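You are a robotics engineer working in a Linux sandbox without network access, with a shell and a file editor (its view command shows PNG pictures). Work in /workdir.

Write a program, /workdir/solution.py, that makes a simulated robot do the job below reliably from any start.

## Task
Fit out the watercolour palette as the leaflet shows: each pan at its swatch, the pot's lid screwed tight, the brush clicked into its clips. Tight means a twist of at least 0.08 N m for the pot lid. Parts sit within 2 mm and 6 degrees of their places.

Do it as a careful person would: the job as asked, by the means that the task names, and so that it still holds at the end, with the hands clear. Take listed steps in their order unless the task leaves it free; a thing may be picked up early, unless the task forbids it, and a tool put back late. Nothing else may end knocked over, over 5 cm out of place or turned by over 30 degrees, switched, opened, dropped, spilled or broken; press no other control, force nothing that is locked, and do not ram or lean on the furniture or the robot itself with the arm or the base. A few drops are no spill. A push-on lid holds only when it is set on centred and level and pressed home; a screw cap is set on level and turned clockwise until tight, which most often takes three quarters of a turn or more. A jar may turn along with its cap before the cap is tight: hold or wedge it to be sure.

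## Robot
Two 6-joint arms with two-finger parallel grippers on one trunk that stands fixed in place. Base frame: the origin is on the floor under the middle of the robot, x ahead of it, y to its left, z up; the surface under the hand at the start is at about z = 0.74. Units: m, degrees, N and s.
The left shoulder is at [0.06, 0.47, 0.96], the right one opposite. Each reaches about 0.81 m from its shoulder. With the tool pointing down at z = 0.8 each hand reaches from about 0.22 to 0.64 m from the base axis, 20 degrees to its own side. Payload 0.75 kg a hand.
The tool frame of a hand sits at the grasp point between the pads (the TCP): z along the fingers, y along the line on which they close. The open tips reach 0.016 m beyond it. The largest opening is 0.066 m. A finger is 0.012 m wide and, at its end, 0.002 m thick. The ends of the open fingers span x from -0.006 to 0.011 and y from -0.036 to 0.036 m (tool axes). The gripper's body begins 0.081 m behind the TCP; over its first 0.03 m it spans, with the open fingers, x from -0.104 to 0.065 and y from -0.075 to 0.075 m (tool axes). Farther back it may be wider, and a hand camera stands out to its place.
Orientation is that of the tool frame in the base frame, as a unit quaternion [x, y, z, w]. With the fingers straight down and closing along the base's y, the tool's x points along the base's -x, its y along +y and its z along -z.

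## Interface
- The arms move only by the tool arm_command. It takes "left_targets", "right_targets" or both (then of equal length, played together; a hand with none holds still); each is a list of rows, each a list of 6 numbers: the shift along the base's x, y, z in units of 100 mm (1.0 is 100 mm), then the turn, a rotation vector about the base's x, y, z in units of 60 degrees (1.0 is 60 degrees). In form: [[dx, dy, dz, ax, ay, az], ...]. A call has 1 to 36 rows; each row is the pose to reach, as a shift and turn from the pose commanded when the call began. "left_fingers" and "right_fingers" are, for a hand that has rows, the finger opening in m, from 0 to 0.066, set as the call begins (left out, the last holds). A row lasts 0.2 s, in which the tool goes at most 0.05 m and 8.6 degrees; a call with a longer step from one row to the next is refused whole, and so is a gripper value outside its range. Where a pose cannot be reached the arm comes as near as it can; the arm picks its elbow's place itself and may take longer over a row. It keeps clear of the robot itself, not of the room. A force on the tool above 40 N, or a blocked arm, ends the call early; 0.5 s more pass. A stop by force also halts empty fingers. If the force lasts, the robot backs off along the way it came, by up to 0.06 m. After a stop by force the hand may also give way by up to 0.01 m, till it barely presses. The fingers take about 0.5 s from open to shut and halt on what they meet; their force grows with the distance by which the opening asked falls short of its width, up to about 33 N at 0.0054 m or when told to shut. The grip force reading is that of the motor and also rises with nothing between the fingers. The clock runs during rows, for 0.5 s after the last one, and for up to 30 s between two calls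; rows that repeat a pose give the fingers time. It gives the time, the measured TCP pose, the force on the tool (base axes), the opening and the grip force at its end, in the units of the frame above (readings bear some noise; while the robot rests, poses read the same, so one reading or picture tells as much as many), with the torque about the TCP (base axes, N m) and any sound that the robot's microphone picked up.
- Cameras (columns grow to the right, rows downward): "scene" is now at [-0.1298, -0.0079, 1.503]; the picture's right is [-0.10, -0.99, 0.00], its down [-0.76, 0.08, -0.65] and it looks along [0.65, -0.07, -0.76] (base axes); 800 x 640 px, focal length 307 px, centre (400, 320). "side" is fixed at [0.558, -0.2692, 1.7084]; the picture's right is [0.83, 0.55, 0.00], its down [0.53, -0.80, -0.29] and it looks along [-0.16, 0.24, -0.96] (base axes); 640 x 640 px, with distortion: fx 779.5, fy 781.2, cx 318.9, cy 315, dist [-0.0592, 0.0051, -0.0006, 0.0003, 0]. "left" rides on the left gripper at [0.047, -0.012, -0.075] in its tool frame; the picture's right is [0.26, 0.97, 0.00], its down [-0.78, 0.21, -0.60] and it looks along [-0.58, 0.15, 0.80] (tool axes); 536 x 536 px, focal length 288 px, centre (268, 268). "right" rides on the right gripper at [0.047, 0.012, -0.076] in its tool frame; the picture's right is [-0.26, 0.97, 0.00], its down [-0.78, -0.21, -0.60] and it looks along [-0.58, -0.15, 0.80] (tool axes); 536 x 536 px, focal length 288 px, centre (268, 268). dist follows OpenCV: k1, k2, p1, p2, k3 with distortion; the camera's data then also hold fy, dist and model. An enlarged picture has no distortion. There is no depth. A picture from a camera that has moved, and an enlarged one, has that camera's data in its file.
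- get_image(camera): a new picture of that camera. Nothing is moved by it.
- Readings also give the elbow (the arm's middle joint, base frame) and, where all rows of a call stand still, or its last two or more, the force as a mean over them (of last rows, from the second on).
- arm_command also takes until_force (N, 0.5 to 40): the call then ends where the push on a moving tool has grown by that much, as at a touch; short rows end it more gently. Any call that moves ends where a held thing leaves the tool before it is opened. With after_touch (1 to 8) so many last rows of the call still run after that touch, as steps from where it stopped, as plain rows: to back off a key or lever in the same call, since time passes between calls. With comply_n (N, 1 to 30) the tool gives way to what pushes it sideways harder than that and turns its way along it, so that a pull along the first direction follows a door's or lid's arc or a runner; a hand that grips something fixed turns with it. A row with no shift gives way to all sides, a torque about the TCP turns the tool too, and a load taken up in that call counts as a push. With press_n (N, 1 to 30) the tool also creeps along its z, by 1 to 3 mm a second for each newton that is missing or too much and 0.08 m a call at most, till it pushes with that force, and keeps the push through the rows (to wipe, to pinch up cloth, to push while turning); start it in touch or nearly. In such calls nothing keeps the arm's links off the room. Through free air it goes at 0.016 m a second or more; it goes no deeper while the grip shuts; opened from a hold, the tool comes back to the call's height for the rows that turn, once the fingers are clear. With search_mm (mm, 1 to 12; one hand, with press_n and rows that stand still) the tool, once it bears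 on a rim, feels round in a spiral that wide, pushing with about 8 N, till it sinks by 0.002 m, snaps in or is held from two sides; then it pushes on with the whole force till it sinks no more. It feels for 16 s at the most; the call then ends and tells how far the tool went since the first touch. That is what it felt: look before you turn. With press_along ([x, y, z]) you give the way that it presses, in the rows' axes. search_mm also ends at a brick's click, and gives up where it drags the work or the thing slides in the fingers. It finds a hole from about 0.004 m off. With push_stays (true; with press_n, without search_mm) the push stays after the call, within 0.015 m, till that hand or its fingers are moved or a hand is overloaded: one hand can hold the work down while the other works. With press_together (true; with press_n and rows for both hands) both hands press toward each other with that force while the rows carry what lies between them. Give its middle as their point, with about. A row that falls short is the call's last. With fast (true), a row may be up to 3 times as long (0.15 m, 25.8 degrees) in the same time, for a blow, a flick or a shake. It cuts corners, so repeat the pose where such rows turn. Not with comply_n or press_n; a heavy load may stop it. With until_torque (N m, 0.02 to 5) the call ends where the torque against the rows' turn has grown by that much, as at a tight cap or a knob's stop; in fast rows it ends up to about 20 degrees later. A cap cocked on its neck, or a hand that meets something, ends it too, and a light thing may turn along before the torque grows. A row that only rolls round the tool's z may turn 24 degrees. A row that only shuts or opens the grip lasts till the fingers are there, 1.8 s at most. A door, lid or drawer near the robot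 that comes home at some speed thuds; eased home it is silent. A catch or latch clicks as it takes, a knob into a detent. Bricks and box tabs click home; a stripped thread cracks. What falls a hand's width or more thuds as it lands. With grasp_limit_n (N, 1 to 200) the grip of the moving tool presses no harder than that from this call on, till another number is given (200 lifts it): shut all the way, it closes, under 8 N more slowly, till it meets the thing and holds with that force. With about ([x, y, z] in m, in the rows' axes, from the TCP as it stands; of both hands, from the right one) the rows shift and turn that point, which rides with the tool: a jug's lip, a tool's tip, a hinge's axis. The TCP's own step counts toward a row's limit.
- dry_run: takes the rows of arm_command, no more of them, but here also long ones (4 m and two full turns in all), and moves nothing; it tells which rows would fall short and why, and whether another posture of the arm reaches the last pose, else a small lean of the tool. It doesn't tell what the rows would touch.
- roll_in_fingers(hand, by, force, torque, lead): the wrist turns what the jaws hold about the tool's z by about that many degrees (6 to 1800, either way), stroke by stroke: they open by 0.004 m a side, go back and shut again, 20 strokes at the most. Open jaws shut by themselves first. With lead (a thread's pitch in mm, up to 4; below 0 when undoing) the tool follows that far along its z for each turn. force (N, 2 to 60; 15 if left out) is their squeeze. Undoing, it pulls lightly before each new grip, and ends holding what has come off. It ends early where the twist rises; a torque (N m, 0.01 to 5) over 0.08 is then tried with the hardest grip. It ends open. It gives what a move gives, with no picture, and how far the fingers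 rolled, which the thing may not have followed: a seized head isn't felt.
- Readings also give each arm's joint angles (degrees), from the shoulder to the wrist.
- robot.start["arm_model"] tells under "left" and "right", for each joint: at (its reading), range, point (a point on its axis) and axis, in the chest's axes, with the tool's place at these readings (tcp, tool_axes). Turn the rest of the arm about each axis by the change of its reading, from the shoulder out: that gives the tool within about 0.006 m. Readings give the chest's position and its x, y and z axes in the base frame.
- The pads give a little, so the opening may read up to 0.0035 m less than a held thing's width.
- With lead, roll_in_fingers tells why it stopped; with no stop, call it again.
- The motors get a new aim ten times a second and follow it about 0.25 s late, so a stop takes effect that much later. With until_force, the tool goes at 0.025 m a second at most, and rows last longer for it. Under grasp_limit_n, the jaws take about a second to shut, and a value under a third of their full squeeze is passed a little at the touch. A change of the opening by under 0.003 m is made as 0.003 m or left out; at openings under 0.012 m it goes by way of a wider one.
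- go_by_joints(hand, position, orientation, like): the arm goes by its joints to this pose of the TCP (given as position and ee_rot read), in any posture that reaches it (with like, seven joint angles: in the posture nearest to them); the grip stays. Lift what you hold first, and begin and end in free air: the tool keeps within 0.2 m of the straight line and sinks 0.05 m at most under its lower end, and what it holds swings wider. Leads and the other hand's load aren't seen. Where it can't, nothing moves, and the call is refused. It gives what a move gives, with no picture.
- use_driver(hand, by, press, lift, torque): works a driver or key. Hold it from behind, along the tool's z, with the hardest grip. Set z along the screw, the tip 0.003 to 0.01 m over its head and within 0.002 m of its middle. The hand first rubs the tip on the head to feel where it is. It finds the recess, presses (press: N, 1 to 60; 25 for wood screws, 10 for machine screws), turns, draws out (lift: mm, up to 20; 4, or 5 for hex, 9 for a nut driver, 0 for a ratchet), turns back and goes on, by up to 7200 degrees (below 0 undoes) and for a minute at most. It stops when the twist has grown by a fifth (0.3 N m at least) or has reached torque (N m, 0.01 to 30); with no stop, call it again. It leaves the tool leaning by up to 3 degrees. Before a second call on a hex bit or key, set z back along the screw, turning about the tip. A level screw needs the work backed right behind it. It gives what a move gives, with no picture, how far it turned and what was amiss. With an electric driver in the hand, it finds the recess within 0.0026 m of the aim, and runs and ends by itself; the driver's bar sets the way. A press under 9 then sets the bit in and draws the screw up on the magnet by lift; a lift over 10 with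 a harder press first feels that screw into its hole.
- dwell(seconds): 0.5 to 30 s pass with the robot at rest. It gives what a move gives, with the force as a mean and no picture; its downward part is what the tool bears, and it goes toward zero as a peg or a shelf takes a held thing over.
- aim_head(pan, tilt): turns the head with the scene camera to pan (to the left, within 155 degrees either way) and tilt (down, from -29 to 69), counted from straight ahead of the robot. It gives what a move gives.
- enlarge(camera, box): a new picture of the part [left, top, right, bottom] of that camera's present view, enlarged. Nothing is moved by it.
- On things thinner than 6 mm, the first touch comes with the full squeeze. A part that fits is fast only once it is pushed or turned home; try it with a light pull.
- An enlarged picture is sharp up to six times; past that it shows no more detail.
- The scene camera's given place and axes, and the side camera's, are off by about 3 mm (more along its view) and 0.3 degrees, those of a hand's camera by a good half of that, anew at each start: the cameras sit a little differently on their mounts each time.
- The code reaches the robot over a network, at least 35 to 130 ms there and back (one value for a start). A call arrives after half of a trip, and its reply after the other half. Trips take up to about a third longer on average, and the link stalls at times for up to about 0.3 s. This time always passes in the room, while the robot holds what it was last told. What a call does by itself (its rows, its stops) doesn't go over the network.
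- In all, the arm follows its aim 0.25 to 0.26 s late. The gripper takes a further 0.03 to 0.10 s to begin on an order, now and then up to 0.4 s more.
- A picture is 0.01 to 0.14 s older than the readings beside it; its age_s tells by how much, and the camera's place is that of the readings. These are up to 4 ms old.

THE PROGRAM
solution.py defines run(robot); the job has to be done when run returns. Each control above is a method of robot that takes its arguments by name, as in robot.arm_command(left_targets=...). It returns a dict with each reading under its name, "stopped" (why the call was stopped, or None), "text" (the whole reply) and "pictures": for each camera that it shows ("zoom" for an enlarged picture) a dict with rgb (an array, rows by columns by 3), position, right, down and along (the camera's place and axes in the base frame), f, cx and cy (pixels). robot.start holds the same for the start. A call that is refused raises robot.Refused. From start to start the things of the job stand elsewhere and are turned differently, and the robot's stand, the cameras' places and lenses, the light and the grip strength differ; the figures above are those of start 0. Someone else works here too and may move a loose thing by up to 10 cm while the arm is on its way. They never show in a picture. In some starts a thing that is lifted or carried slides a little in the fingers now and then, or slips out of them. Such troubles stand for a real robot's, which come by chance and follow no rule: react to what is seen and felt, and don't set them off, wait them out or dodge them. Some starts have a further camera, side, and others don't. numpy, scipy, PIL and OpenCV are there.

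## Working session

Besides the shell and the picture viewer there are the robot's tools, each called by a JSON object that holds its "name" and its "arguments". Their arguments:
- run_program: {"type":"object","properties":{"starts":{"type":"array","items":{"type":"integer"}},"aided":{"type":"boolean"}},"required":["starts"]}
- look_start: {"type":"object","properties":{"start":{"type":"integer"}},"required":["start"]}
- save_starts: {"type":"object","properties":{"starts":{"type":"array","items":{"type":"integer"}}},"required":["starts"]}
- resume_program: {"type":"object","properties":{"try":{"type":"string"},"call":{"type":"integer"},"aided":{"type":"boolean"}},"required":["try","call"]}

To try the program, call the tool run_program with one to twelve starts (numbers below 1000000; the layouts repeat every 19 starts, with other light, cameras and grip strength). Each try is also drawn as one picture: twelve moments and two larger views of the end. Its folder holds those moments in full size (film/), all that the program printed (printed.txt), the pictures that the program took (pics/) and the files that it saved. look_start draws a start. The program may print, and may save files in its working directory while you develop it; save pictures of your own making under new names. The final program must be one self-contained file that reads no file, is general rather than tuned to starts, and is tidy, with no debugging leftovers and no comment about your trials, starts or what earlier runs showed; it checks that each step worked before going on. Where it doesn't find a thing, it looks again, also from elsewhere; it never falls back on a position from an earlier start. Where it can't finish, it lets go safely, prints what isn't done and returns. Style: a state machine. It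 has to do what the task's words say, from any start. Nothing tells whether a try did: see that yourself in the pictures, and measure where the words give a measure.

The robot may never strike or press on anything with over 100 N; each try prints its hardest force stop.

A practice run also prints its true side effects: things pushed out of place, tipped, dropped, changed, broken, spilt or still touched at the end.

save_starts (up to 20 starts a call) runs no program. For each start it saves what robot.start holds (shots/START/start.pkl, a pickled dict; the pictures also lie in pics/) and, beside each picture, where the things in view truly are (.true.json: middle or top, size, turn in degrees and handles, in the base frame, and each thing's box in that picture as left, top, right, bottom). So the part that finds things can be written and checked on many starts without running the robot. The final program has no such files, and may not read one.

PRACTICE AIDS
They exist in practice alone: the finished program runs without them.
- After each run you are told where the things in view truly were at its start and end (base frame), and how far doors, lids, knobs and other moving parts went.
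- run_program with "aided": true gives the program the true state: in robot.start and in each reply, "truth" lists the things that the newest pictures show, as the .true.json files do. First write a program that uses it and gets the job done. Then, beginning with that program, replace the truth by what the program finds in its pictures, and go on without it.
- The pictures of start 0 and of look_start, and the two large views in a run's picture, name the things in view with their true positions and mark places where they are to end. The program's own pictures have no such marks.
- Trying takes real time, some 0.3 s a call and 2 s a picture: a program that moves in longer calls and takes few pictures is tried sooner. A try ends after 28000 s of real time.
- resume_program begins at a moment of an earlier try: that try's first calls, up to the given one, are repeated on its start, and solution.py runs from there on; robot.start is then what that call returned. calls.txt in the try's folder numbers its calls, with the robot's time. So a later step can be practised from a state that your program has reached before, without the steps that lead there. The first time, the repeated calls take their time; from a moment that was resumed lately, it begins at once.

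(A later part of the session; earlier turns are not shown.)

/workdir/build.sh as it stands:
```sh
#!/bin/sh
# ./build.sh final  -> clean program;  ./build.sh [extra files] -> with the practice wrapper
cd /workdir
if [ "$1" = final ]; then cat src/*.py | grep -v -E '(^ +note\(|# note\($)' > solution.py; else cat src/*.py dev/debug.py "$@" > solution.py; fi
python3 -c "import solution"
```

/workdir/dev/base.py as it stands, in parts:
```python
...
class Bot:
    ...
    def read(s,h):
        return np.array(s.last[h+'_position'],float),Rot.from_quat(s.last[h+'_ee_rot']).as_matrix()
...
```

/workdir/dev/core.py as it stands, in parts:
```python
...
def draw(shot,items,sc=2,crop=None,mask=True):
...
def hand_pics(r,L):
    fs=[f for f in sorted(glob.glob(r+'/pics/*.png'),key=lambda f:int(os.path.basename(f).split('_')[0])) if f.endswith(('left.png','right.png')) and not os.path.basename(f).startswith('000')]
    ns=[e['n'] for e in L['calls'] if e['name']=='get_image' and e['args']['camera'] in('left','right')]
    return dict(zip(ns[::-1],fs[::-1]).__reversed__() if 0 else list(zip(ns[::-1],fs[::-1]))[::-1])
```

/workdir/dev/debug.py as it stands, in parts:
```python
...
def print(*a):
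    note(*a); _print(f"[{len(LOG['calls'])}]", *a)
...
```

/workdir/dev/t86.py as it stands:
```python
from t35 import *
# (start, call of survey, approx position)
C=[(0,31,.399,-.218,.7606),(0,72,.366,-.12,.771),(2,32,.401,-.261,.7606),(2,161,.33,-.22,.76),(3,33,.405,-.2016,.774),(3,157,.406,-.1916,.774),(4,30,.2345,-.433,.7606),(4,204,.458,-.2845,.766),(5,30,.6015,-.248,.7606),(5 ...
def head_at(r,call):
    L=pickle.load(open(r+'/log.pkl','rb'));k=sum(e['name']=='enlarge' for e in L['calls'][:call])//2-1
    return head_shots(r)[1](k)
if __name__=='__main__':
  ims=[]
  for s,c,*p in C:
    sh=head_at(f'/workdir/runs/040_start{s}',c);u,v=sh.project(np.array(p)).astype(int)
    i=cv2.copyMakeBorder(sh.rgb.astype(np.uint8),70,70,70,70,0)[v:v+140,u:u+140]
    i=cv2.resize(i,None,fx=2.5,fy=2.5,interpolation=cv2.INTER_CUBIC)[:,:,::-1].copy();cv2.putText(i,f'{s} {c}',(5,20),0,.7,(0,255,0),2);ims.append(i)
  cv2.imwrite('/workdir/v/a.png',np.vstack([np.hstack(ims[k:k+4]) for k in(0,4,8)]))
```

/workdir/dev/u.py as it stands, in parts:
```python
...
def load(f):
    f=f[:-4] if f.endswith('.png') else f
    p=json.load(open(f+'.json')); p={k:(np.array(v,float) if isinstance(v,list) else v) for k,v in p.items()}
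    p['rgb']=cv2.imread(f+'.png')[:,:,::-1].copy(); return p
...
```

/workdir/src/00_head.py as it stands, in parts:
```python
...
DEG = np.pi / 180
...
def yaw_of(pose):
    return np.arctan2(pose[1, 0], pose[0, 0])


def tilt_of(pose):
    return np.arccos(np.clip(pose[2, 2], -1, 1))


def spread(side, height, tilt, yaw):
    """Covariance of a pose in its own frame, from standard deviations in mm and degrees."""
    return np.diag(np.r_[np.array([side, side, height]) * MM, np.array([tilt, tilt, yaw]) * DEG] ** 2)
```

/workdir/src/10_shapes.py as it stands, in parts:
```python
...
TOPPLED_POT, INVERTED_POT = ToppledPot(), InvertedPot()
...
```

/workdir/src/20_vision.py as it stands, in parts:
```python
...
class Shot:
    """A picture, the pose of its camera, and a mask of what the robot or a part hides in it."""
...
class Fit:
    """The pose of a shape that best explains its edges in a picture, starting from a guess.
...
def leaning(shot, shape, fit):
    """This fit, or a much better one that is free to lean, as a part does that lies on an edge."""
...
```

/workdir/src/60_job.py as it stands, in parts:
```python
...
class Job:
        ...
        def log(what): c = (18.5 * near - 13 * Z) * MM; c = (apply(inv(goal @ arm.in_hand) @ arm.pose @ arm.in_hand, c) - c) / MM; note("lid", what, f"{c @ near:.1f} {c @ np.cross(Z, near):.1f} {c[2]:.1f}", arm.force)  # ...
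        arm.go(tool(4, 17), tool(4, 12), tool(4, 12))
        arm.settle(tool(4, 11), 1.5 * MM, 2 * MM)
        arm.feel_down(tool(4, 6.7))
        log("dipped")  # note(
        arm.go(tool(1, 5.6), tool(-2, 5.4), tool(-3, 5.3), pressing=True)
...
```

```bash
cd /workdir/dev && cat > t94.py <<'EOF'
from t86 import *
r='/workdir/runs/042_start9';L=pickle.load(open(r+'/log.pkl','rb'));hp=hand_pics(r,L);ims=[]
for f in L['fits']:
    if f['shape']=='ToppledPot':
        sh=Shot(load(hp[f['n']]),'right',f['cam']);sh.hidden=np.unpackbits(f['hidden'])[:sh.hidden.size].reshape(sh.hidden.shape)
        g=leaning(sh,TOPPLED_POT,Fit(sh,TOPPLED_POT,f['pose'],spread(5,1.5,.7,5)))
        print(f['n'],f['support'],g.support,tilt_of(f['guess'])/DEG,yaw_of(f['guess'])/DEG,tilt_of(g.pose)/DEG)
        ims+=[draw(sh,[(TOPPLED_POT,f['guess'])],1.5,200),draw(sh,[(TOPPLED_POT,g.pose)],1.5,200)]
ims.append(draw(head_at(r,33),[(TOPPLED_POT,f['guess'])],3,200));ims.append(ims[0]*0)
cv2.imwrite('/workdir/v/a.png',np.vstack([np.hstack(ims[:3]),np.hstack(ims[3:6])]))
EOF
python3 t94.py
```

```text
74 0.45901639344262296 0.47540983606557374 27.980097684566218 -64.83204741272219 29.454438109480428
120 0.4 0.3387096774193548 22.451122144438816 -68.20076286976531 22.04459823933852
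```

View /workdir/v/a.png

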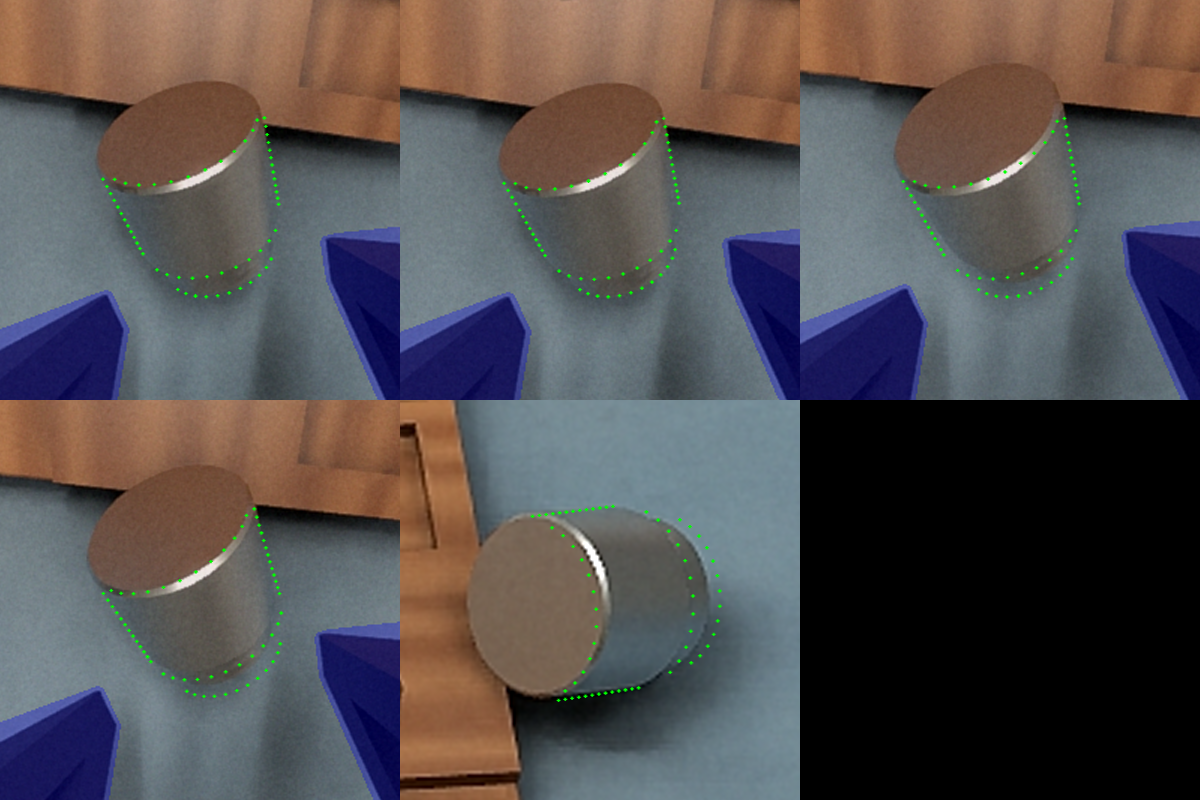

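```bash
cd /workdir && rm -rf src_bak_041 && cp -r src src_bak_043 && ./build.sh && awk 'length>120' src/*.py | grep -v "note("
```

```text
(no output)
```

{"name": "run_program", "arguments": {"starts": [123,118,124,125,126,127,128,129,130,131,132,133]}}

```text
start 123: the program ran to its end; ended at 585 s after 392 calls; force stops 0; side effects: none; picture: runs/043_start123/film.png
truly, at the start (base frame, m): watercolour palette middle [0.42, -0.05, 0.748], turned -90.0 degrees; paint pan middle [0.42, 0.2, 0.747], turned -71.0 degrees; paint pan middle [0.391, 0.123, 0.747], turned 136.0 degrees; paint pan middle [0.552, 0.174, 0.747], turned -41.0 degrees; paint pan middle [0.231, 0.088, 0.747], turned 161.0 degrees; paint pan middle [0.246, 0.188, 0.747], turned -120.0 degrees; paint pan middle [0.518, 0.117, 0.747], turned 117.0 degrees; paint pan middle [0.255, 0.284, 0.747], turned 173.0 degrees; paint pan middle [0.487, 0.216, 0.747], turned 129.0 degrees; mixing dish middle [0.517, -0.285, 0.748], turned -122.0 degrees; water pot middle [0.407, -0.231, 0.759], turned -73.0 degrees; pot lid middle [0.399, -0.325, 0.746], turned 170.0 degrees; travel brush middle [0.232, -0.211, 0.752], turned -81.0 degrees; brush rest middle [0.232, -0.207, 0.746], turned -81.0 degrees; palette leaflet middle [0.724, -0.136, 0.873], turned -97.0 degrees; mould rib middle [0.282, 0.355, 0.747], turned -90.0 degrees
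truly, at the end (base frame, m): watercolour palette middle [0.415, -0.05, 0.748], turned -90.0 degrees; paint pan middle [0.413, 0.048, 0.755], turned -90.0 degrees; paint pan middle [0.413, 0.02, 0.755], turned -90.0 degrees; paint pan middle [0.413, -0.008, 0.755], turned -90.0 degrees; paint pan middle [0.413, -0.036, 0.755], turned -90.0 degrees; paint pan middle [0.413, -0.064, 0.755], turned -90.0 degrees; paint pan middle [0.413, -0.092, 0.755], turned 90.0 degrees; paint pan middle [0.413, -0.12, 0.755], turned -90.0 degrees; paint pan middle [0.413, -0.148, 0.755], turned -90.0 degrees; mixing dish middle [0.361, 0.001, 0.756], turned -90.0 degrees; water pot middle [0.356, -0.124, 0.767], turned 15.0 degrees; pot lid middle [0.356, -0.124, 0.784], turned 13.0 degrees; travel brush middle [0.319, -0.054, 0.757], turned -90.0 degrees; mould rib middle [0.282, 0.445, 0.747], turned -90.0 degrees; mould rib middle [0.282, 0.4, 0.747], turned -90.0 degrees; mould rib middle [0.282, 0.49, 0.747], turned -90.0 degrees
[200] check: the pan 8 does not sit in its place
[234] pick: the mixing dish is not where it was
[392] The palette is fitted out.

start 118: the program ran to its end; ended at 590 s after 375 calls; force stops 0; side effects: none; picture: runs/043_start118/film.png
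truly, at the start (base frame, m): watercolour palette middle [0.477, -0.146, 0.748], turned -86.0 degrees; paint pan middle [0.433, 0.087, 0.747], turned -175.0 degrees; paint pan middle [0.347, 0.056, 0.747], turned -45.0 degrees; paint pan middle [0.493, 0.089, 0.747], turned 85.0 degrees; paint pan middle [0.282, -0.027, 0.747], turned -176.0 degrees; paint pan middle [0.306, 0.129, 0.747], turned 126.0 degrees; paint pan middle [0.561, 0.037, 0.747], turned 25.0 degrees; paint pan middle [0.224, 0.128, 0.747], turned -3.0 degrees; paint pan middle [0.418, 0.016, 0.747], turned -85.0 degrees; mixing dish middle [0.486, -0.342, 0.748], turned -134.0 degrees; water pot middle [0.357, -0.329, 0.759], turned -43.0 degrees; pot lid middle [0.285, -0.304, 0.746], turned 100.0 degrees; travel brush middle [0.223, -0.364, 0.752], turned -101.0 degrees; brush rest middle [0.224, -0.36, 0.746], turned -101.0 degrees; mould rib middle [0.282, 0.255, 0.747], turned -90.0 degrees; mould rib middle [0.282, 0.3, 0.747], turned -90.0 degrees
truly, at the end (base frame, m): watercolour palette middle [0.474, -0.147, 0.748], turned -85.0 degrees; paint pan middle [0.465, -0.049, 0.755], turned 95.0 degrees; paint pan middle [0.467, -0.077, 0.755], turned -85.0 degrees; paint pan middle [0.47, -0.105, 0.755], turned -85.0 degrees; paint pan middle [0.472, -0.133, 0.755], turned 94.0 degrees; paint pan middle [0.474, -0.161, 0.755], turned 95.0 degrees; paint pan middle [0.476, -0.189, 0.755], turned -85.0 degrees; paint pan middle [0.478, -0.217, 0.755], turned -85.0 degrees; paint pan middle [0.48, -0.245, 0.755], turned -85.0 degrees; mixing dish middle [0.416, -0.102, 0.756], turned 95.0 degrees; water pot middle [0.423, -0.225, 0.767], turned 131.0 degrees; pot lid middle [0.423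, -0.225, 0.784], turned 19.0 degrees; travel brush middle [0.379, -0.158, 0.757], turned -86.0 degrees; mould rib middle [0.282, 0.39, 0.747], turned -90.0 degrees; mould rib middle [0.282, 0.345, 0.747], turned -90.0 degrees; brush rest middle [0.224, -0.36, 0.746], turned -101.0 degrees
[168] pick: the pan 6 is not where it was
[375] The palette is fitted out.

start 124: the program ran to its end; ended at 680 s after 436 calls; force stops 0; side effects: none; picture: runs/043_start124/film.png
truly, at the start (base frame, m): watercolour palette middle [0.451, -0.096, 0.748], turned -81.0 degrees; paint pan middle [0.424, 0.171, 0.747], turned -83.0 degrees; paint pan middle [0.316, 0.084, 0.747], turned -54.0 degrees; paint pan middle [0.512, 0.204, 0.747], turned -160.0 degrees; paint pan middle [0.229, -0.067, 0.747], turned -85.0 degrees; paint pan middle [0.367, 0.182, 0.747], turned 133.0 degrees; paint pan middle [0.512, 0.086, 0.747], turned 44.0 degrees; paint pan middle [0.306, 0.14, 0.747], turned -87.0 degrees; paint pan middle [0.408, 0.111, 0.747], turned 157.0 degrees; mixing dish middle [0.462, -0.356, 0.748], turned -83.0 degrees; water pot middle [0.356, -0.308, 0.759], turned -89.0 degrees; pot lid middle [0.367, -0.376, 0.746], turned 53.0 degrees; travel brush middle [0.278, -0.324, 0.752], turned -103.0 degrees; brush rest middle [0.28, -0.321, 0.746], turned -103.0 degrees; mould rib middle [0.282, 0.305, 0.747], turned -90.0 degrees; mould rib middle [0.282, 0.35, 0.747], turned -90.0 degrees
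truly, at the end (base frame, m): watercolour palette middle [0.445, -0.1, 0.748], turned -82.0 degrees; paint pan middle [0.429, -0.004, 0.755], turned -82.0 degrees; paint pan middle [0.433, -0.031, 0.755], turned 98.0 degrees; paint pan middle [0.437, -0.059, 0.755], turned 98.0 degrees; paint pan middle [0.441, -0.086, 0.755], turned 98.0 degrees; paint pan middle [0.446, -0.114, 0.755], turned 98.0 degrees; paint pan middle [0.45, -0.141, 0.755], turned 98.0 degrees; paint pan middle [0.454, -0.169, 0.755], turned 99.0 degrees; paint pan middle [0.458, -0.197, 0.755], turned -82.0 degrees; mixing dish middle [0.385, -0.058, 0.756], turned 99.0 degrees; water pot middle [0.399, -0.181, 0.767], turned 98.0 degrees; pot lid middle [0.399, -0.181, 0.784], turned -24.0 degrees; travel brush middle [0.351, -0.118, 0.757], turned -81.0 degrees; mould rib middle [0.282, 0.44, 0.747], turned -90.0 degrees; mould rib middle [0.282, 0.395, 0.747], turned -90.0 degrees; mould rib middle [0.282, 0.35, 0.747], turned -90.0 degrees
[215] pick: the pan 7 is not where it was
[436] The palette is fitted out.

start 125: the program ran to its end; ended at 630 s after 408 calls; force stops 0; side effects: none; picture: runs/043_start125/film.png
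truly, at the start (base frame, m): watercolour palette middle [0.467, -0.179, 0.748], turned 3.0 degrees; paint pan middle [0.384, -0.014, 0.747], turned 17.0 degrees; paint pan middle [0.27, -0.061, 0.747], turned 11.0 degrees; paint pan middle [0.585, 0.089, 0.747], turned -4.0 degrees; paint pan middle [0.268, 0.052, 0.747], turned 89.0 degrees; paint pan middle [0.219, 0.162, 0.747], turned -76.0 degrees; paint pan middle [0.534, -0.004, 0.747], turned -125.0 degrees; paint pan middle [0.414, 0.116, 0.747], turned -24.0 degrees; paint pan middle [0.468, 0.033, 0.747], turned 19.0 degrees; mixing dish middle [0.446, -0.398, 0.748], turned 24.0 degrees; water pot middle [0.283, -0.219, 0.759], turned 173.0 degrees; pot lid middle [0.294, -0.372, 0.746], turned 171.0 degrees; travel brush middle [0.233, -0.328, 0.752], turned -93.0 degrees; mould rib middle [0.282, 0.255, 0.747], turned -90.0 degrees; brush rest middle [0.234, -0.324, 0.746], turned -93.0 degrees; mould rib middle [0.282, 0.3, 0.747], turned -90.0 degrees
truly, at the end (base frame, m): watercolour palette middle [0.464, -0.181, 0.748], turned 2.0 degrees; paint pan middle [0.367, -0.187, 0.755], turned -178.0 degrees; paint pan middle [0.395, -0.186, 0.755], turned 2.0 degrees; paint pan middle [0.423, -0.184, 0.755], turned -178.0 degrees; paint pan middle [0.451, -0.183, 0.755], turned 2.0 degrees; paint pan middle [0.479, -0.182, 0.755], turned 2.0 degrees; paint pan middle [0.507, -0.181, 0.755], turned -178.0 degrees; paint pan middle [0.535, -0.18, 0.755], turned -177.0 degrees; paint pan middle [0.563, -0.179, 0.755], turned 2.0 degrees; mixing dish middle [0.416, -0.237, 0.756], turned 2.0 degrees; water pot middle [0.542, -0.235, 0.767], turned 75.0 degrees; pot lid middle [0.542, -0.235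, 0.784], turned 77.0 degrees; travel brush middle [0.472, -0.277, 0.757], turned 2.0 degrees; mould rib middle [0.282, 0.39, 0.747], turned -90.0 degrees; mould rib middle [0.282, 0.345, 0.747], turned -90.0 degrees; brush rest middle [0.235, -0.325, 0.746], turned -93.0 degrees
[308] put_on: the lid is not on the pot's neck
[408] The palette is fitted out.

start 126: the program ran to its end; ended at 549 s after 373 calls; force stops 0; side effects: none; picture: runs/043_start126/film.png
truly, at the start (base frame, m): watercolour palette middle [0.379, -0.041, 0.748], turned -91.0 degrees; paint pan middle [0.448, 0.21, 0.747], turned 74.0 degrees; paint pan middle [0.365, 0.152, 0.747], turned -55.0 degrees; paint pan middle [0.56, 0.176, 0.747], turned 130.0 degrees; paint pan middle [0.215, 0.074, 0.747], turned 145.0 degrees; paint pan middle [0.376, 0.213, 0.747], turned 157.0 degrees; paint pan middle [0.568, 0.088, 0.747], turned 122.0 degrees; paint pan middle [0.237, 0.214, 0.747], turned -67.0 degrees; paint pan middle [0.481, 0.149, 0.747], turned -61.0 degrees; mixing dish middle [0.456, -0.215, 0.748], turned 13.0 degrees; water pot middle [0.357, -0.278, 0.759], turned -82.0 degrees; pot lid middle [0.322, -0.347, 0.746], turned -3.0 degrees; travel brush middle [0.231, -0.272, 0.752], turned -90.0 degrees; brush rest middle [0.232, -0.268, 0.746], turned -90.0 degrees; mould rib middle [0.282, 0.355, 0.747], turned -90.0 degrees
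truly, at the end (base frame, m): watercolour palette middle [0.376, -0.038, 0.748], turned -91.0 degrees; paint pan middle [0.376, 0.059, 0.755], turned -91.0 degrees; paint pan middle [0.375, 0.031, 0.755], turned -90.0 degrees; paint pan middle [0.375, 0.003, 0.755], turned 89.0 degrees; paint pan middle [0.374, -0.025, 0.755], turned -91.0 degrees; paint pan middle [0.374, -0.053, 0.755], turned -91.0 degrees; paint pan middle [0.374, -0.08, 0.755], turned 89.0 degrees; paint pan middle [0.373, -0.109, 0.755], turned 89.0 degrees; paint pan middle [0.372, -0.136, 0.755], turned 90.0 degrees; mixing dish middle [0.323, 0.013, 0.756], turned -91.0 degrees; water pot middle [0.317, -0.111, 0.767], turned 88.0 degrees; pot lid middle [0.317, -0.111, 0.784], turned -69.0 degrees; travel brush middle [0.28, -0.041, 0.757], turned -91.0 degrees; mould rib middle [0.282, 0.445, 0.747], turned -90.0 degrees; mould rib middle [0.282, 0.4, 0.747], turned -90.0 degrees; mould rib middle [0.282, 0.49, 0.747], turned -90.0 degrees
[98] pick: the pan 4 is not where it was
[373] The palette is fitted out.

start 127: the program ran to its end; ended at 651 s after 409 calls; force stops 0; side effects: none; picture: runs/043_start127/film.png
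truly, at the start (base frame, m): watercolour palette middle [0.473, -0.082, 0.748], turned -87.0 degrees; paint pan middle [0.555, 0.09, 0.747], turned 66.0 degrees; paint pan middle [0.351, 0.151, 0.747], turned -151.0 degrees; paint pan middle [0.559, 0.244, 0.747], turned -96.0 degrees; paint pan middle [0.215, 0.028, 0.747], turned 31.0 degrees; paint pan middle [0.303, 0.277, 0.747], turned -173.0 degrees; paint pan middle [0.467, 0.211, 0.747], turned 24.0 degrees; paint pan middle [0.246, 0.156, 0.747], turned -39.0 degrees; paint pan middle [0.287, 0.087, 0.747], turned -25.0 degrees; mixing dish middle [0.501, -0.324, 0.748], turned -6.0 degrees; water pot middle [0.412, -0.253, 0.759], turned 12.0 degrees; pot lid middle [0.302, -0.327, 0.746], turned 42.0 degrees; travel brush middle [0.26, -0.192, 0.752], turned -55.0 degrees; brush rest middle [0.258, -0.188, 0.746], turned -55.0 degrees; mould rib middle [0.282, 0.355, 0.747], turned -90.0 degrees; mould rib middle [0.282, 0.4, 0.747], turned -90.0 degrees
truly, at the end (base frame, m): watercolour palette middle [0.47, -0.083, 0.748], turned -86.0 degrees; paint pan middle [0.462, 0.015, 0.755], turned 94.0 degrees; paint pan middle [0.464, -0.013, 0.755], turned -87.0 degrees; paint pan middle [0.465, -0.041, 0.755], turned -87.0 degrees; paint pan middle [0.467, -0.069, 0.755], turned 93.0 degrees; paint pan middle [0.469, -0.097, 0.755], turned 93.0 degrees; paint pan middle [0.471, -0.124, 0.755], turned -86.0 degrees; paint pan middle [0.472, -0.152, 0.755], turned -87.0 degrees; paint pan middle [0.474, -0.18, 0.755], turned -86.0 degrees; mixing dish middle [0.413, -0.035, 0.756], turned 94.0 degrees; water pot middle [0.416, -0.16, 0.767], turned -172.0 degrees; pot lid middle [0.416, -0.16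, 0.784], turned -39.0 degrees; travel brush middle [0.374, -0.092, 0.757], turned -87.0 degrees; mould rib middle [0.282, 0.4, 0.747], turned -90.0 degrees; mould rib middle [0.282, 0.445, 0.747], turned -90.0 degrees; mould rib middle [0.282, 0.355, 0.747], turned -90.0 degrees
[409] The palette is fitted out.

start 128: the program ran to its end; ended at 513 s after 347 calls; force stops 0; side effects: none; picture: runs/043_start128/film.png
truly, at the start (base frame, m): watercolour palette middle [0.426, -0.06, 0.748], turned -95.0 degrees; paint pan middle [0.427, 0.185, 0.747], turned 51.0 degrees; paint pan middle [0.265, 0.062, 0.747], turned 63.0 degrees; paint pan middle [0.557, 0.198, 0.747], turned 134.0 degrees; paint pan middle [0.361, 0.134, 0.747], turned -16.0 degrees; paint pan middle [0.28, 0.121, 0.747], turned -167.0 degrees; paint pan middle [0.566, 0.139, 0.747], turned -55.0 degrees; paint pan middle [0.219, 0.171, 0.747], turned -114.0 degrees; paint pan middle [0.484, 0.16, 0.747], turned -98.0 degrees; mixing dish middle [0.521, -0.299, 0.748], turned -55.0 degrees; water pot middle [0.402, -0.253, 0.759], turned -107.0 degrees; pot lid middle [0.332, -0.242, 0.746], turned 103.0 degrees; travel brush middle [0.256, -0.281, 0.752], turned -108.0 degrees; brush rest middle [0.258, -0.277, 0.746], turned -108.0 degrees; mould rib middle [0.282, 0.355, 0.747], turned -90.0 degrees; mould rib middle [0.282, 0.4, 0.747], turned -90.0 degrees
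truly, at the end (base frame, m): watercolour palette middle [0.423, -0.057, 0.748], turned -95.0 degrees; paint pan middle [0.43, 0.041, 0.755], turned 85.0 degrees; paint pan middle [0.428, 0.013, 0.755], turned 85.0 degrees; paint pan middle [0.425, -0.015, 0.755], turned 85.0 degrees; paint pan middle [0.423, -0.043, 0.755], turned 85.0 degrees; paint pan middle [0.42, -0.071, 0.755], turned -95.0 degrees; paint pan middle [0.418, -0.098, 0.755], turned -95.0 degrees; paint pan middle [0.416, -0.126, 0.755], turned -95.0 degrees; paint pan middle [0.413, -0.154, 0.755], turned 85.0 degrees; mixing dish middle [0.374, -0.002, 0.756], turned 85.0 degrees; water pot middle [0.36, -0.126, 0.767], turned 60.0 degrees; pot lid middle [0.36, -0.126, 0.784], turned 32.0 degrees; travel brush middle [0.327, -0.053, 0.757], turned -95.0 degrees; mould rib middle [0.282, 0.445, 0.747], turned -90.0 degrees; mould rib middle [0.282, 0.4, 0.747], turned -90.0 degrees; mould rib middle [0.282, 0.49, 0.747], turned -90.0 degrees
[347] The palette is fitted out.

start 129: the program ran to its end; ended at 571 s after 362 calls; force stops 0; side effects: none; picture: runs/043_start129/film.png
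truly, at the start (base frame, m): watercolour palette middle [0.439, -0.094, 0.748], turned -87.0 degrees; paint pan middle [0.412, 0.197, 0.747], turned 138.0 degrees; paint pan middle [0.254, -0.03, 0.747], turned -47.0 degrees; paint pan middle [0.493, 0.192, 0.747], turned -120.0 degrees; paint pan middle [0.41, 0.101, 0.747], turned 101.0 degrees; paint pan middle [0.249, 0.136, 0.747], turned 163.0 degrees; paint pan middle [0.573, 0.137, 0.747], turned 1.0 degrees; paint pan middle [0.318, 0.078, 0.747], turned 21.0 degrees; paint pan middle [0.494, 0.066, 0.747], turned 88.0 degrees; mixing dish middle [0.459, -0.382, 0.748], turned -24.0 degrees; water pot middle [0.387, -0.287, 0.759], turned -91.0 degrees; pot lid middle [0.33, -0.375, 0.746], turned 83.0 degrees; travel brush middle [0.246, -0.269, 0.752], turned -116.0 degrees; brush rest middle [0.249, -0.266, 0.746], turned -116.0 degrees; mould rib middle [0.282, 0.305, 0.747], turned -90.0 degrees; mould rib middle [0.282, 0.35, 0.747], turned -90.0 degrees
truly, at the end (base frame, m): watercolour palette middle [0.435, -0.093, 0.748], turned -87.0 degrees; paint pan middle [0.429, 0.005, 0.755], turned -87.0 degrees; paint pan middle [0.43, -0.023, 0.755], turned -87.0 degrees; paint pan middle [0.431, -0.051, 0.755], turned -87.0 degrees; paint pan middle [0.433, -0.079, 0.755], turned 93.0 degrees; paint pan middle [0.434, -0.107, 0.755], turned -88.0 degrees; paint pan middle [0.435, -0.135, 0.755], turned 93.0 degrees; paint pan middle [0.436, -0.163, 0.755], turned 93.0 degrees; paint pan middle [0.438, -0.191, 0.755], turned -87.0 degrees; mixing dish middle [0.378, -0.046, 0.756], turned 93.0 degrees; water pot middle [0.381, -0.17, 0.767], turned 82.0 degrees; pot lid middle [0.381, -0.17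, 0.784], turned 9.0 degrees; travel brush middle [0.339, -0.101, 0.757], turned -88.0 degrees; mould rib middle [0.282, 0.395, 0.747], turned -90.0 degrees; mould rib middle [0.282, 0.44, 0.747], turned -90.0 degrees; mould rib middle [0.282, 0.35, 0.747], turned -90.0 degrees
[362] The palette is fitted out.

start 130: the program ran to its end; ended at 754 s after 443 calls; force stops 0; side effects: none; picture: runs/043_start130/film.png
truly, at the start (base frame, m): watercolour palette middle [0.46, -0.062, 0.748], turned -179.0 degrees; paint pan middle [0.422, 0.125, 0.747], turned -113.0 degrees; paint pan middle [0.337, 0.122, 0.747], turned -2.0 degrees; paint pan middle [0.592, 0.207, 0.747], turned 65.0 degrees; paint pan middle [0.258, -0.01, 0.747], turned -135.0 degrees; paint pan middle [0.34, 0.229, 0.747], turned -132.0 degrees; paint pan middle [0.579, 0.094, 0.747], turned -55.0 degrees; paint pan middle [0.284, 0.237, 0.747], turned -95.0 degrees; paint pan middle [0.486, 0.111, 0.747], turned 175.0 degrees; mixing dish middle [0.508, -0.3, 0.748], turned 117.0 degrees; water pot middle [0.355, -0.213, 0.759], turned -4.0 degrees; pot lid middle [0.419, -0.273, 0.746], turned -62.0 degrees; travel brush middle [0.236, -0.287, 0.752], turned -112.0 degrees; brush rest middle [0.238, -0.284, 0.746], turned -112.0 degrees; mould rib middle [0.282, 0.355, 0.747], turned -90.0 degrees; palette leaflet middle [0.733, 0.07, 0.873], turned -88.0 degrees
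truly, at the end (base frame, m): watercolour palette middle [0.455, -0.066, 0.748], turned -179.0 degrees; paint pan middle [0.553, -0.062, 0.755], turned -179.0 degrees; paint pan middle [0.525, -0.062, 0.755], turned -179.0 degrees; paint pan middle [0.497, -0.063, 0.755], turned -179.0 degrees; paint pan middle [0.469, -0.063, 0.755], turned 1.0 degrees; paint pan middle [0.441, -0.064, 0.755], turned 1.0 degrees; paint pan middle [0.412, -0.065, 0.755], turned 1.0 degrees; paint pan middle [0.385, -0.065, 0.755], turned -179.0 degrees; paint pan middle [0.356, -0.065, 0.755], turned -179.0 degrees; mixing dish middle [0.504, -0.011, 0.756], turned -179.0 degrees; water pot middle [0.378, -0.008, 0.767], turned 79.0 degrees; pot lid middle [0.378, -0.008, 0.784], turned -121.0 degrees; travel brush middle [0.449, 0.03, 0.757], turned -179.0 degrees; mould rib middle [0.282, 0.445, 0.747], turned -90.0 degrees; mould rib middle [0.282, 0.4, 0.747], turned -90.0 degrees; mould rib middle [0.282, 0.49, 0.747], turned -90.0 degrees
[84] pick: the pan 3 is not where it was
[263] insert: the left hand was stopped: out of reach
[275] insert: the left hand was stopped: out of reach
[443] The palette is fitted out.

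start 131: the program ran to its end; ended at 654 s after 404 calls; force stops 0; side effects: none; picture: runs/043_start131/film.png
truly, at the start (base frame, m): watercolour palette middle [0.419, -0.047, 0.748], turned -91.0 degrees; paint pan middle [0.447, 0.266, 0.747], turned 13.0 degrees; paint pan middle [0.233, 0.019, 0.747], turned 99.0 degrees; paint pan middle [0.556, 0.246, 0.747], turned 138.0 degrees; paint pan middle [0.229, -0.033, 0.747], turned -8.0 degrees; paint pan middle [0.233, 0.139, 0.747], turned -126.0 degrees; paint pan middle [0.492, 0.139, 0.747], turned 46.0 degrees; paint pan middle [0.327, 0.234, 0.747], turned -46.0 degrees; paint pan middle [0.306, 0.128, 0.747], turned 38.0 degrees; mixing dish middle [0.532, -0.313, 0.748], turned -90.0 degrees; water pot middle [0.326, -0.251, 0.759], turned 40.0 degrees; pot lid middle [0.408, -0.299, 0.746], turned 14.0 degrees; travel brush middle [0.229, -0.237, 0.752], turned -78.0 degrees; brush rest middle [0.228, -0.233, 0.746], turned -78.0 degrees; mould rib middle [0.282, 0.355, 0.747], turned -90.0 degrees; mould rib middle [0.282, 0.4, 0.747], turned -90.0 degrees
truly, at the end (base frame, m): watercolour palette middle [0.414, -0.044, 0.748], turned -91.0 degrees; paint pan middle [0.415, 0.054, 0.755], turned 89.0 degrees; paint pan middle [0.415, 0.026, 0.755], turned 89.0 degrees; paint pan middle [0.414, -0.002, 0.755], turned 89.0 degrees; paint pan middle [0.413, -0.029, 0.755], turned -91.0 degrees; paint pan middle [0.412, -0.058, 0.755], turned -91.0 degrees; paint pan middle [0.412, -0.086, 0.755], turned -91.0 degrees; paint pan middle [0.411, -0.114, 0.755], turned 89.0 degrees; paint pan middle [0.41, -0.141, 0.755], turned 89.0 degrees; mixing dish middle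 [0.361, 0.007, 0.756], turned 89.0 degrees; water pot middle [0.355, -0.116, 0.767], turned 101.0 degrees; pot lid middle [0.355, -0.116, 0.784], turned -167.0 degrees; travel brush middle [0.318, -0.045, 0.757], turned -92.0 degrees; mould rib middle [0.282, 0.4, 0.747], turned -90.0 degrees; mould rib middle [0.282, 0.445, 0.747], turned -90.0 degrees; mould rib middle [0.282, 0.355, 0.747], turned -90.0 degrees
[110] pick: the pan 4 is not where it was
[271] insert: the right hand was stopped: stopped in row 5 (right hand): the held thing left the tool; the commanded pose is now the measured one
[404] The palette is fitted out.

start 132: the program ran to its end; ended at 600 s after 373 calls; force stops 0; side effects: none; picture: runs/043_start132/film.png
truly, at the start (base frame, m): watercolour palette middle [0.469, -0.124, 0.748], turned -90.0 degrees; paint pan middle [0.452, 0.123, 0.747], turned -92.0 degrees; paint pan middle [0.233, -0.058, 0.747], turned 42.0 degrees; paint pan middle [0.565, 0.138, 0.747], turned 157.0 degrees; paint pan middle [0.324, 0.068, 0.747], turned -2.0 degrees; paint pan middle [0.376, 0.116, 0.747], turned -109.0 degrees; paint pan middle [0.544, 0.033, 0.747], turned 116.0 degrees; paint pan middle [0.297, 0.155, 0.747], turned -126.0 degrees; paint pan middle [0.451, 0.063, 0.747], turned -39.0 degrees; mixing dish middle [0.528, -0.37, 0.748], turned -88.0 degrees; water pot middle [0.457, -0.299, 0.759], turned -81.0 degrees; pot lid middle [0.448, -0.438, 0.746], turned -149.0 degrees; travel brush middle [0.315, -0.353, 0.752], turned -69.0 degrees; brush rest middle [0.314, -0.349, 0.746], turned -69.0 degrees; mould rib middle [0.282, 0.255, 0.747], turned -90.0 degrees; mould rib middle [0.282, 0.3,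 0.747], turned -90.0 degrees
truly, at the end (base frame, m): watercolour palette middle [0.467, -0.125, 0.748], turned -89.0 degrees; paint pan middle [0.464, -0.027, 0.755], turned -90.0 degrees; paint pan middle [0.464, -0.055, 0.755], turned -89.0 degrees; paint pan middle [0.465, -0.083, 0.755], turned 90.0 degrees; paint pan middle [0.465, -0.111, 0.755], turned 90.0 degrees; paint pan middle [0.465, -0.139, 0.755], turned -90.0 degrees; paint pan middle [0.465, -0.167, 0.755], turned -90.0 degrees; paint pan middle [0.466, -0.195, 0.755], turned -89.0 degrees; paint pan middle [0.466, -0.223, 0.755], turned -90.0 degrees; mixing dish middle [0.412, -0.076, 0.756], turned 91.0 degrees; water pot middle [0.41, -0.2, 0.767], turned 107.0 degrees; pot lid middle [0.41, -0.2, 0.784], turned 145.0 degrees; travel brush middle [0.371, -0.13, 0.757], turned -90.0 degrees; mould rib middle [0.282, 0.39, 0.747], turned -90.0 degrees; brush rest middle [0.313, -0.35, 0.746], turned -69.0 degrees; mould rib middle [0.282, 0.345, 0.747], turned -90.0 degrees
[373] The palette is fitted out.

start 133: the program ran to its end; ended at 551 s after 349 calls; force stops 0; side effects: none; picture: runs/043_start133/film.png
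truly, at the start (base frame, m): watercolour palette middle [0.425, -0.052, 0.748], turned -90.0 degrees; paint pan middle [0.427, 0.194, 0.747], turned -132.0 degrees; paint pan middle [0.382, 0.134, 0.747], turned -66.0 degrees; paint pan middle [0.515, 0.13, 0.747], turned 42.0 degrees; paint pan middle [0.24, 0.167, 0.747], turned -173.0 degrees; paint pan middle [0.324, 0.186, 0.747], turned 129.0 degrees; paint pan middle [0.503, 0.217, 0.747], turned -152.0 degrees; paint pan middle [0.281, 0.253, 0.747], turned -100.0 degrees; paint pan middle [0.452, 0.117, 0.747], turned 52.0 degrees; mixing dish middle [0.52, -0.226, 0.748], turned 1.0 degrees; water pot middle [0.397, -0.234, 0.759], turned -22.0 degrees; pot lid middle [0.31, -0.332, 0.746], turned 164.0 degrees; travel brush middle [0.239, -0.191, 0.752], turned -101.0 degrees; brush rest middle [0.24, -0.187, 0.746], turned -101.0 degrees; mould rib middle [0.282, 0.355, 0.747], turned -90.0 degrees; palette leaflet middle [0.719, -0.065, 0.873], turned -88.0 degrees
truly, at the end (base frame, m): watercolour palette middle [0.421, -0.049, 0.748], turned -90.0 degrees; paint pan middle [0.42, 0.049, 0.755], turned -90.0 degrees; paint pan middle [0.42, 0.021, 0.755], turned 90.0 degrees; paint pan middle [0.419, -0.007, 0.755], turned -90.0 degrees; paint pan middle [0.419, -0.035, 0.755], turned -90.0 degrees; paint pan middle [0.419, -0.063, 0.755], turned -90.0 degrees; paint pan middle [0.419, -0.091, 0.755], turned 90.0 degrees; paint pan middle [0.419, -0.119, 0.755], turned -90.0 degrees; paint pan middle [0.419, -0.146, 0.755], turned -90.0 degrees; mixing dish middle [0.368, 0.002, 0.756], turned -90.0 degrees; water pot middle [0.362, -0.124, 0.767], turned 68.0 degrees; pot lid middle [0.362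, -0.124, 0.784], turned 11.0 degrees; travel brush middle [0.325, -0.052, 0.757], turned -90.0 degrees; mould rib middle [0.282, 0.4, 0.747], turned -90.0 degrees; mould rib middle [0.282, 0.445, 0.747], turned -90.0 degrees; mould rib middle [0.282, 0.355, 0.747], turned -90.0 degrees
[152] pick: the pan 8 is not where it was
[349] The palette is fitted out.
```

```bash
cd /workdir && ./build.sh final && wc -l solution.py && grep -n "note(" solution.py | head; awk 'length>120' solution.py | wc -l; python -c "import ast;ast.parse(open('solution.py').read())"; diff -r src src_bak_043 && echo same; cat build.sh
```

```text
1842 solution.py
0
same
#!/bin/sh
# ./build.sh final  -> clean program;  ./build.sh [extra files] -> with the practice wrapper
cd /workdir
if [ "$1" = final ]; then cat src/*.py | grep -v -E '(^ +note\(|# note\($)' > solution.py; else cat src/*.py dev/debug.py "$@" > solution.py; fi
python3 -c "import solution"
```

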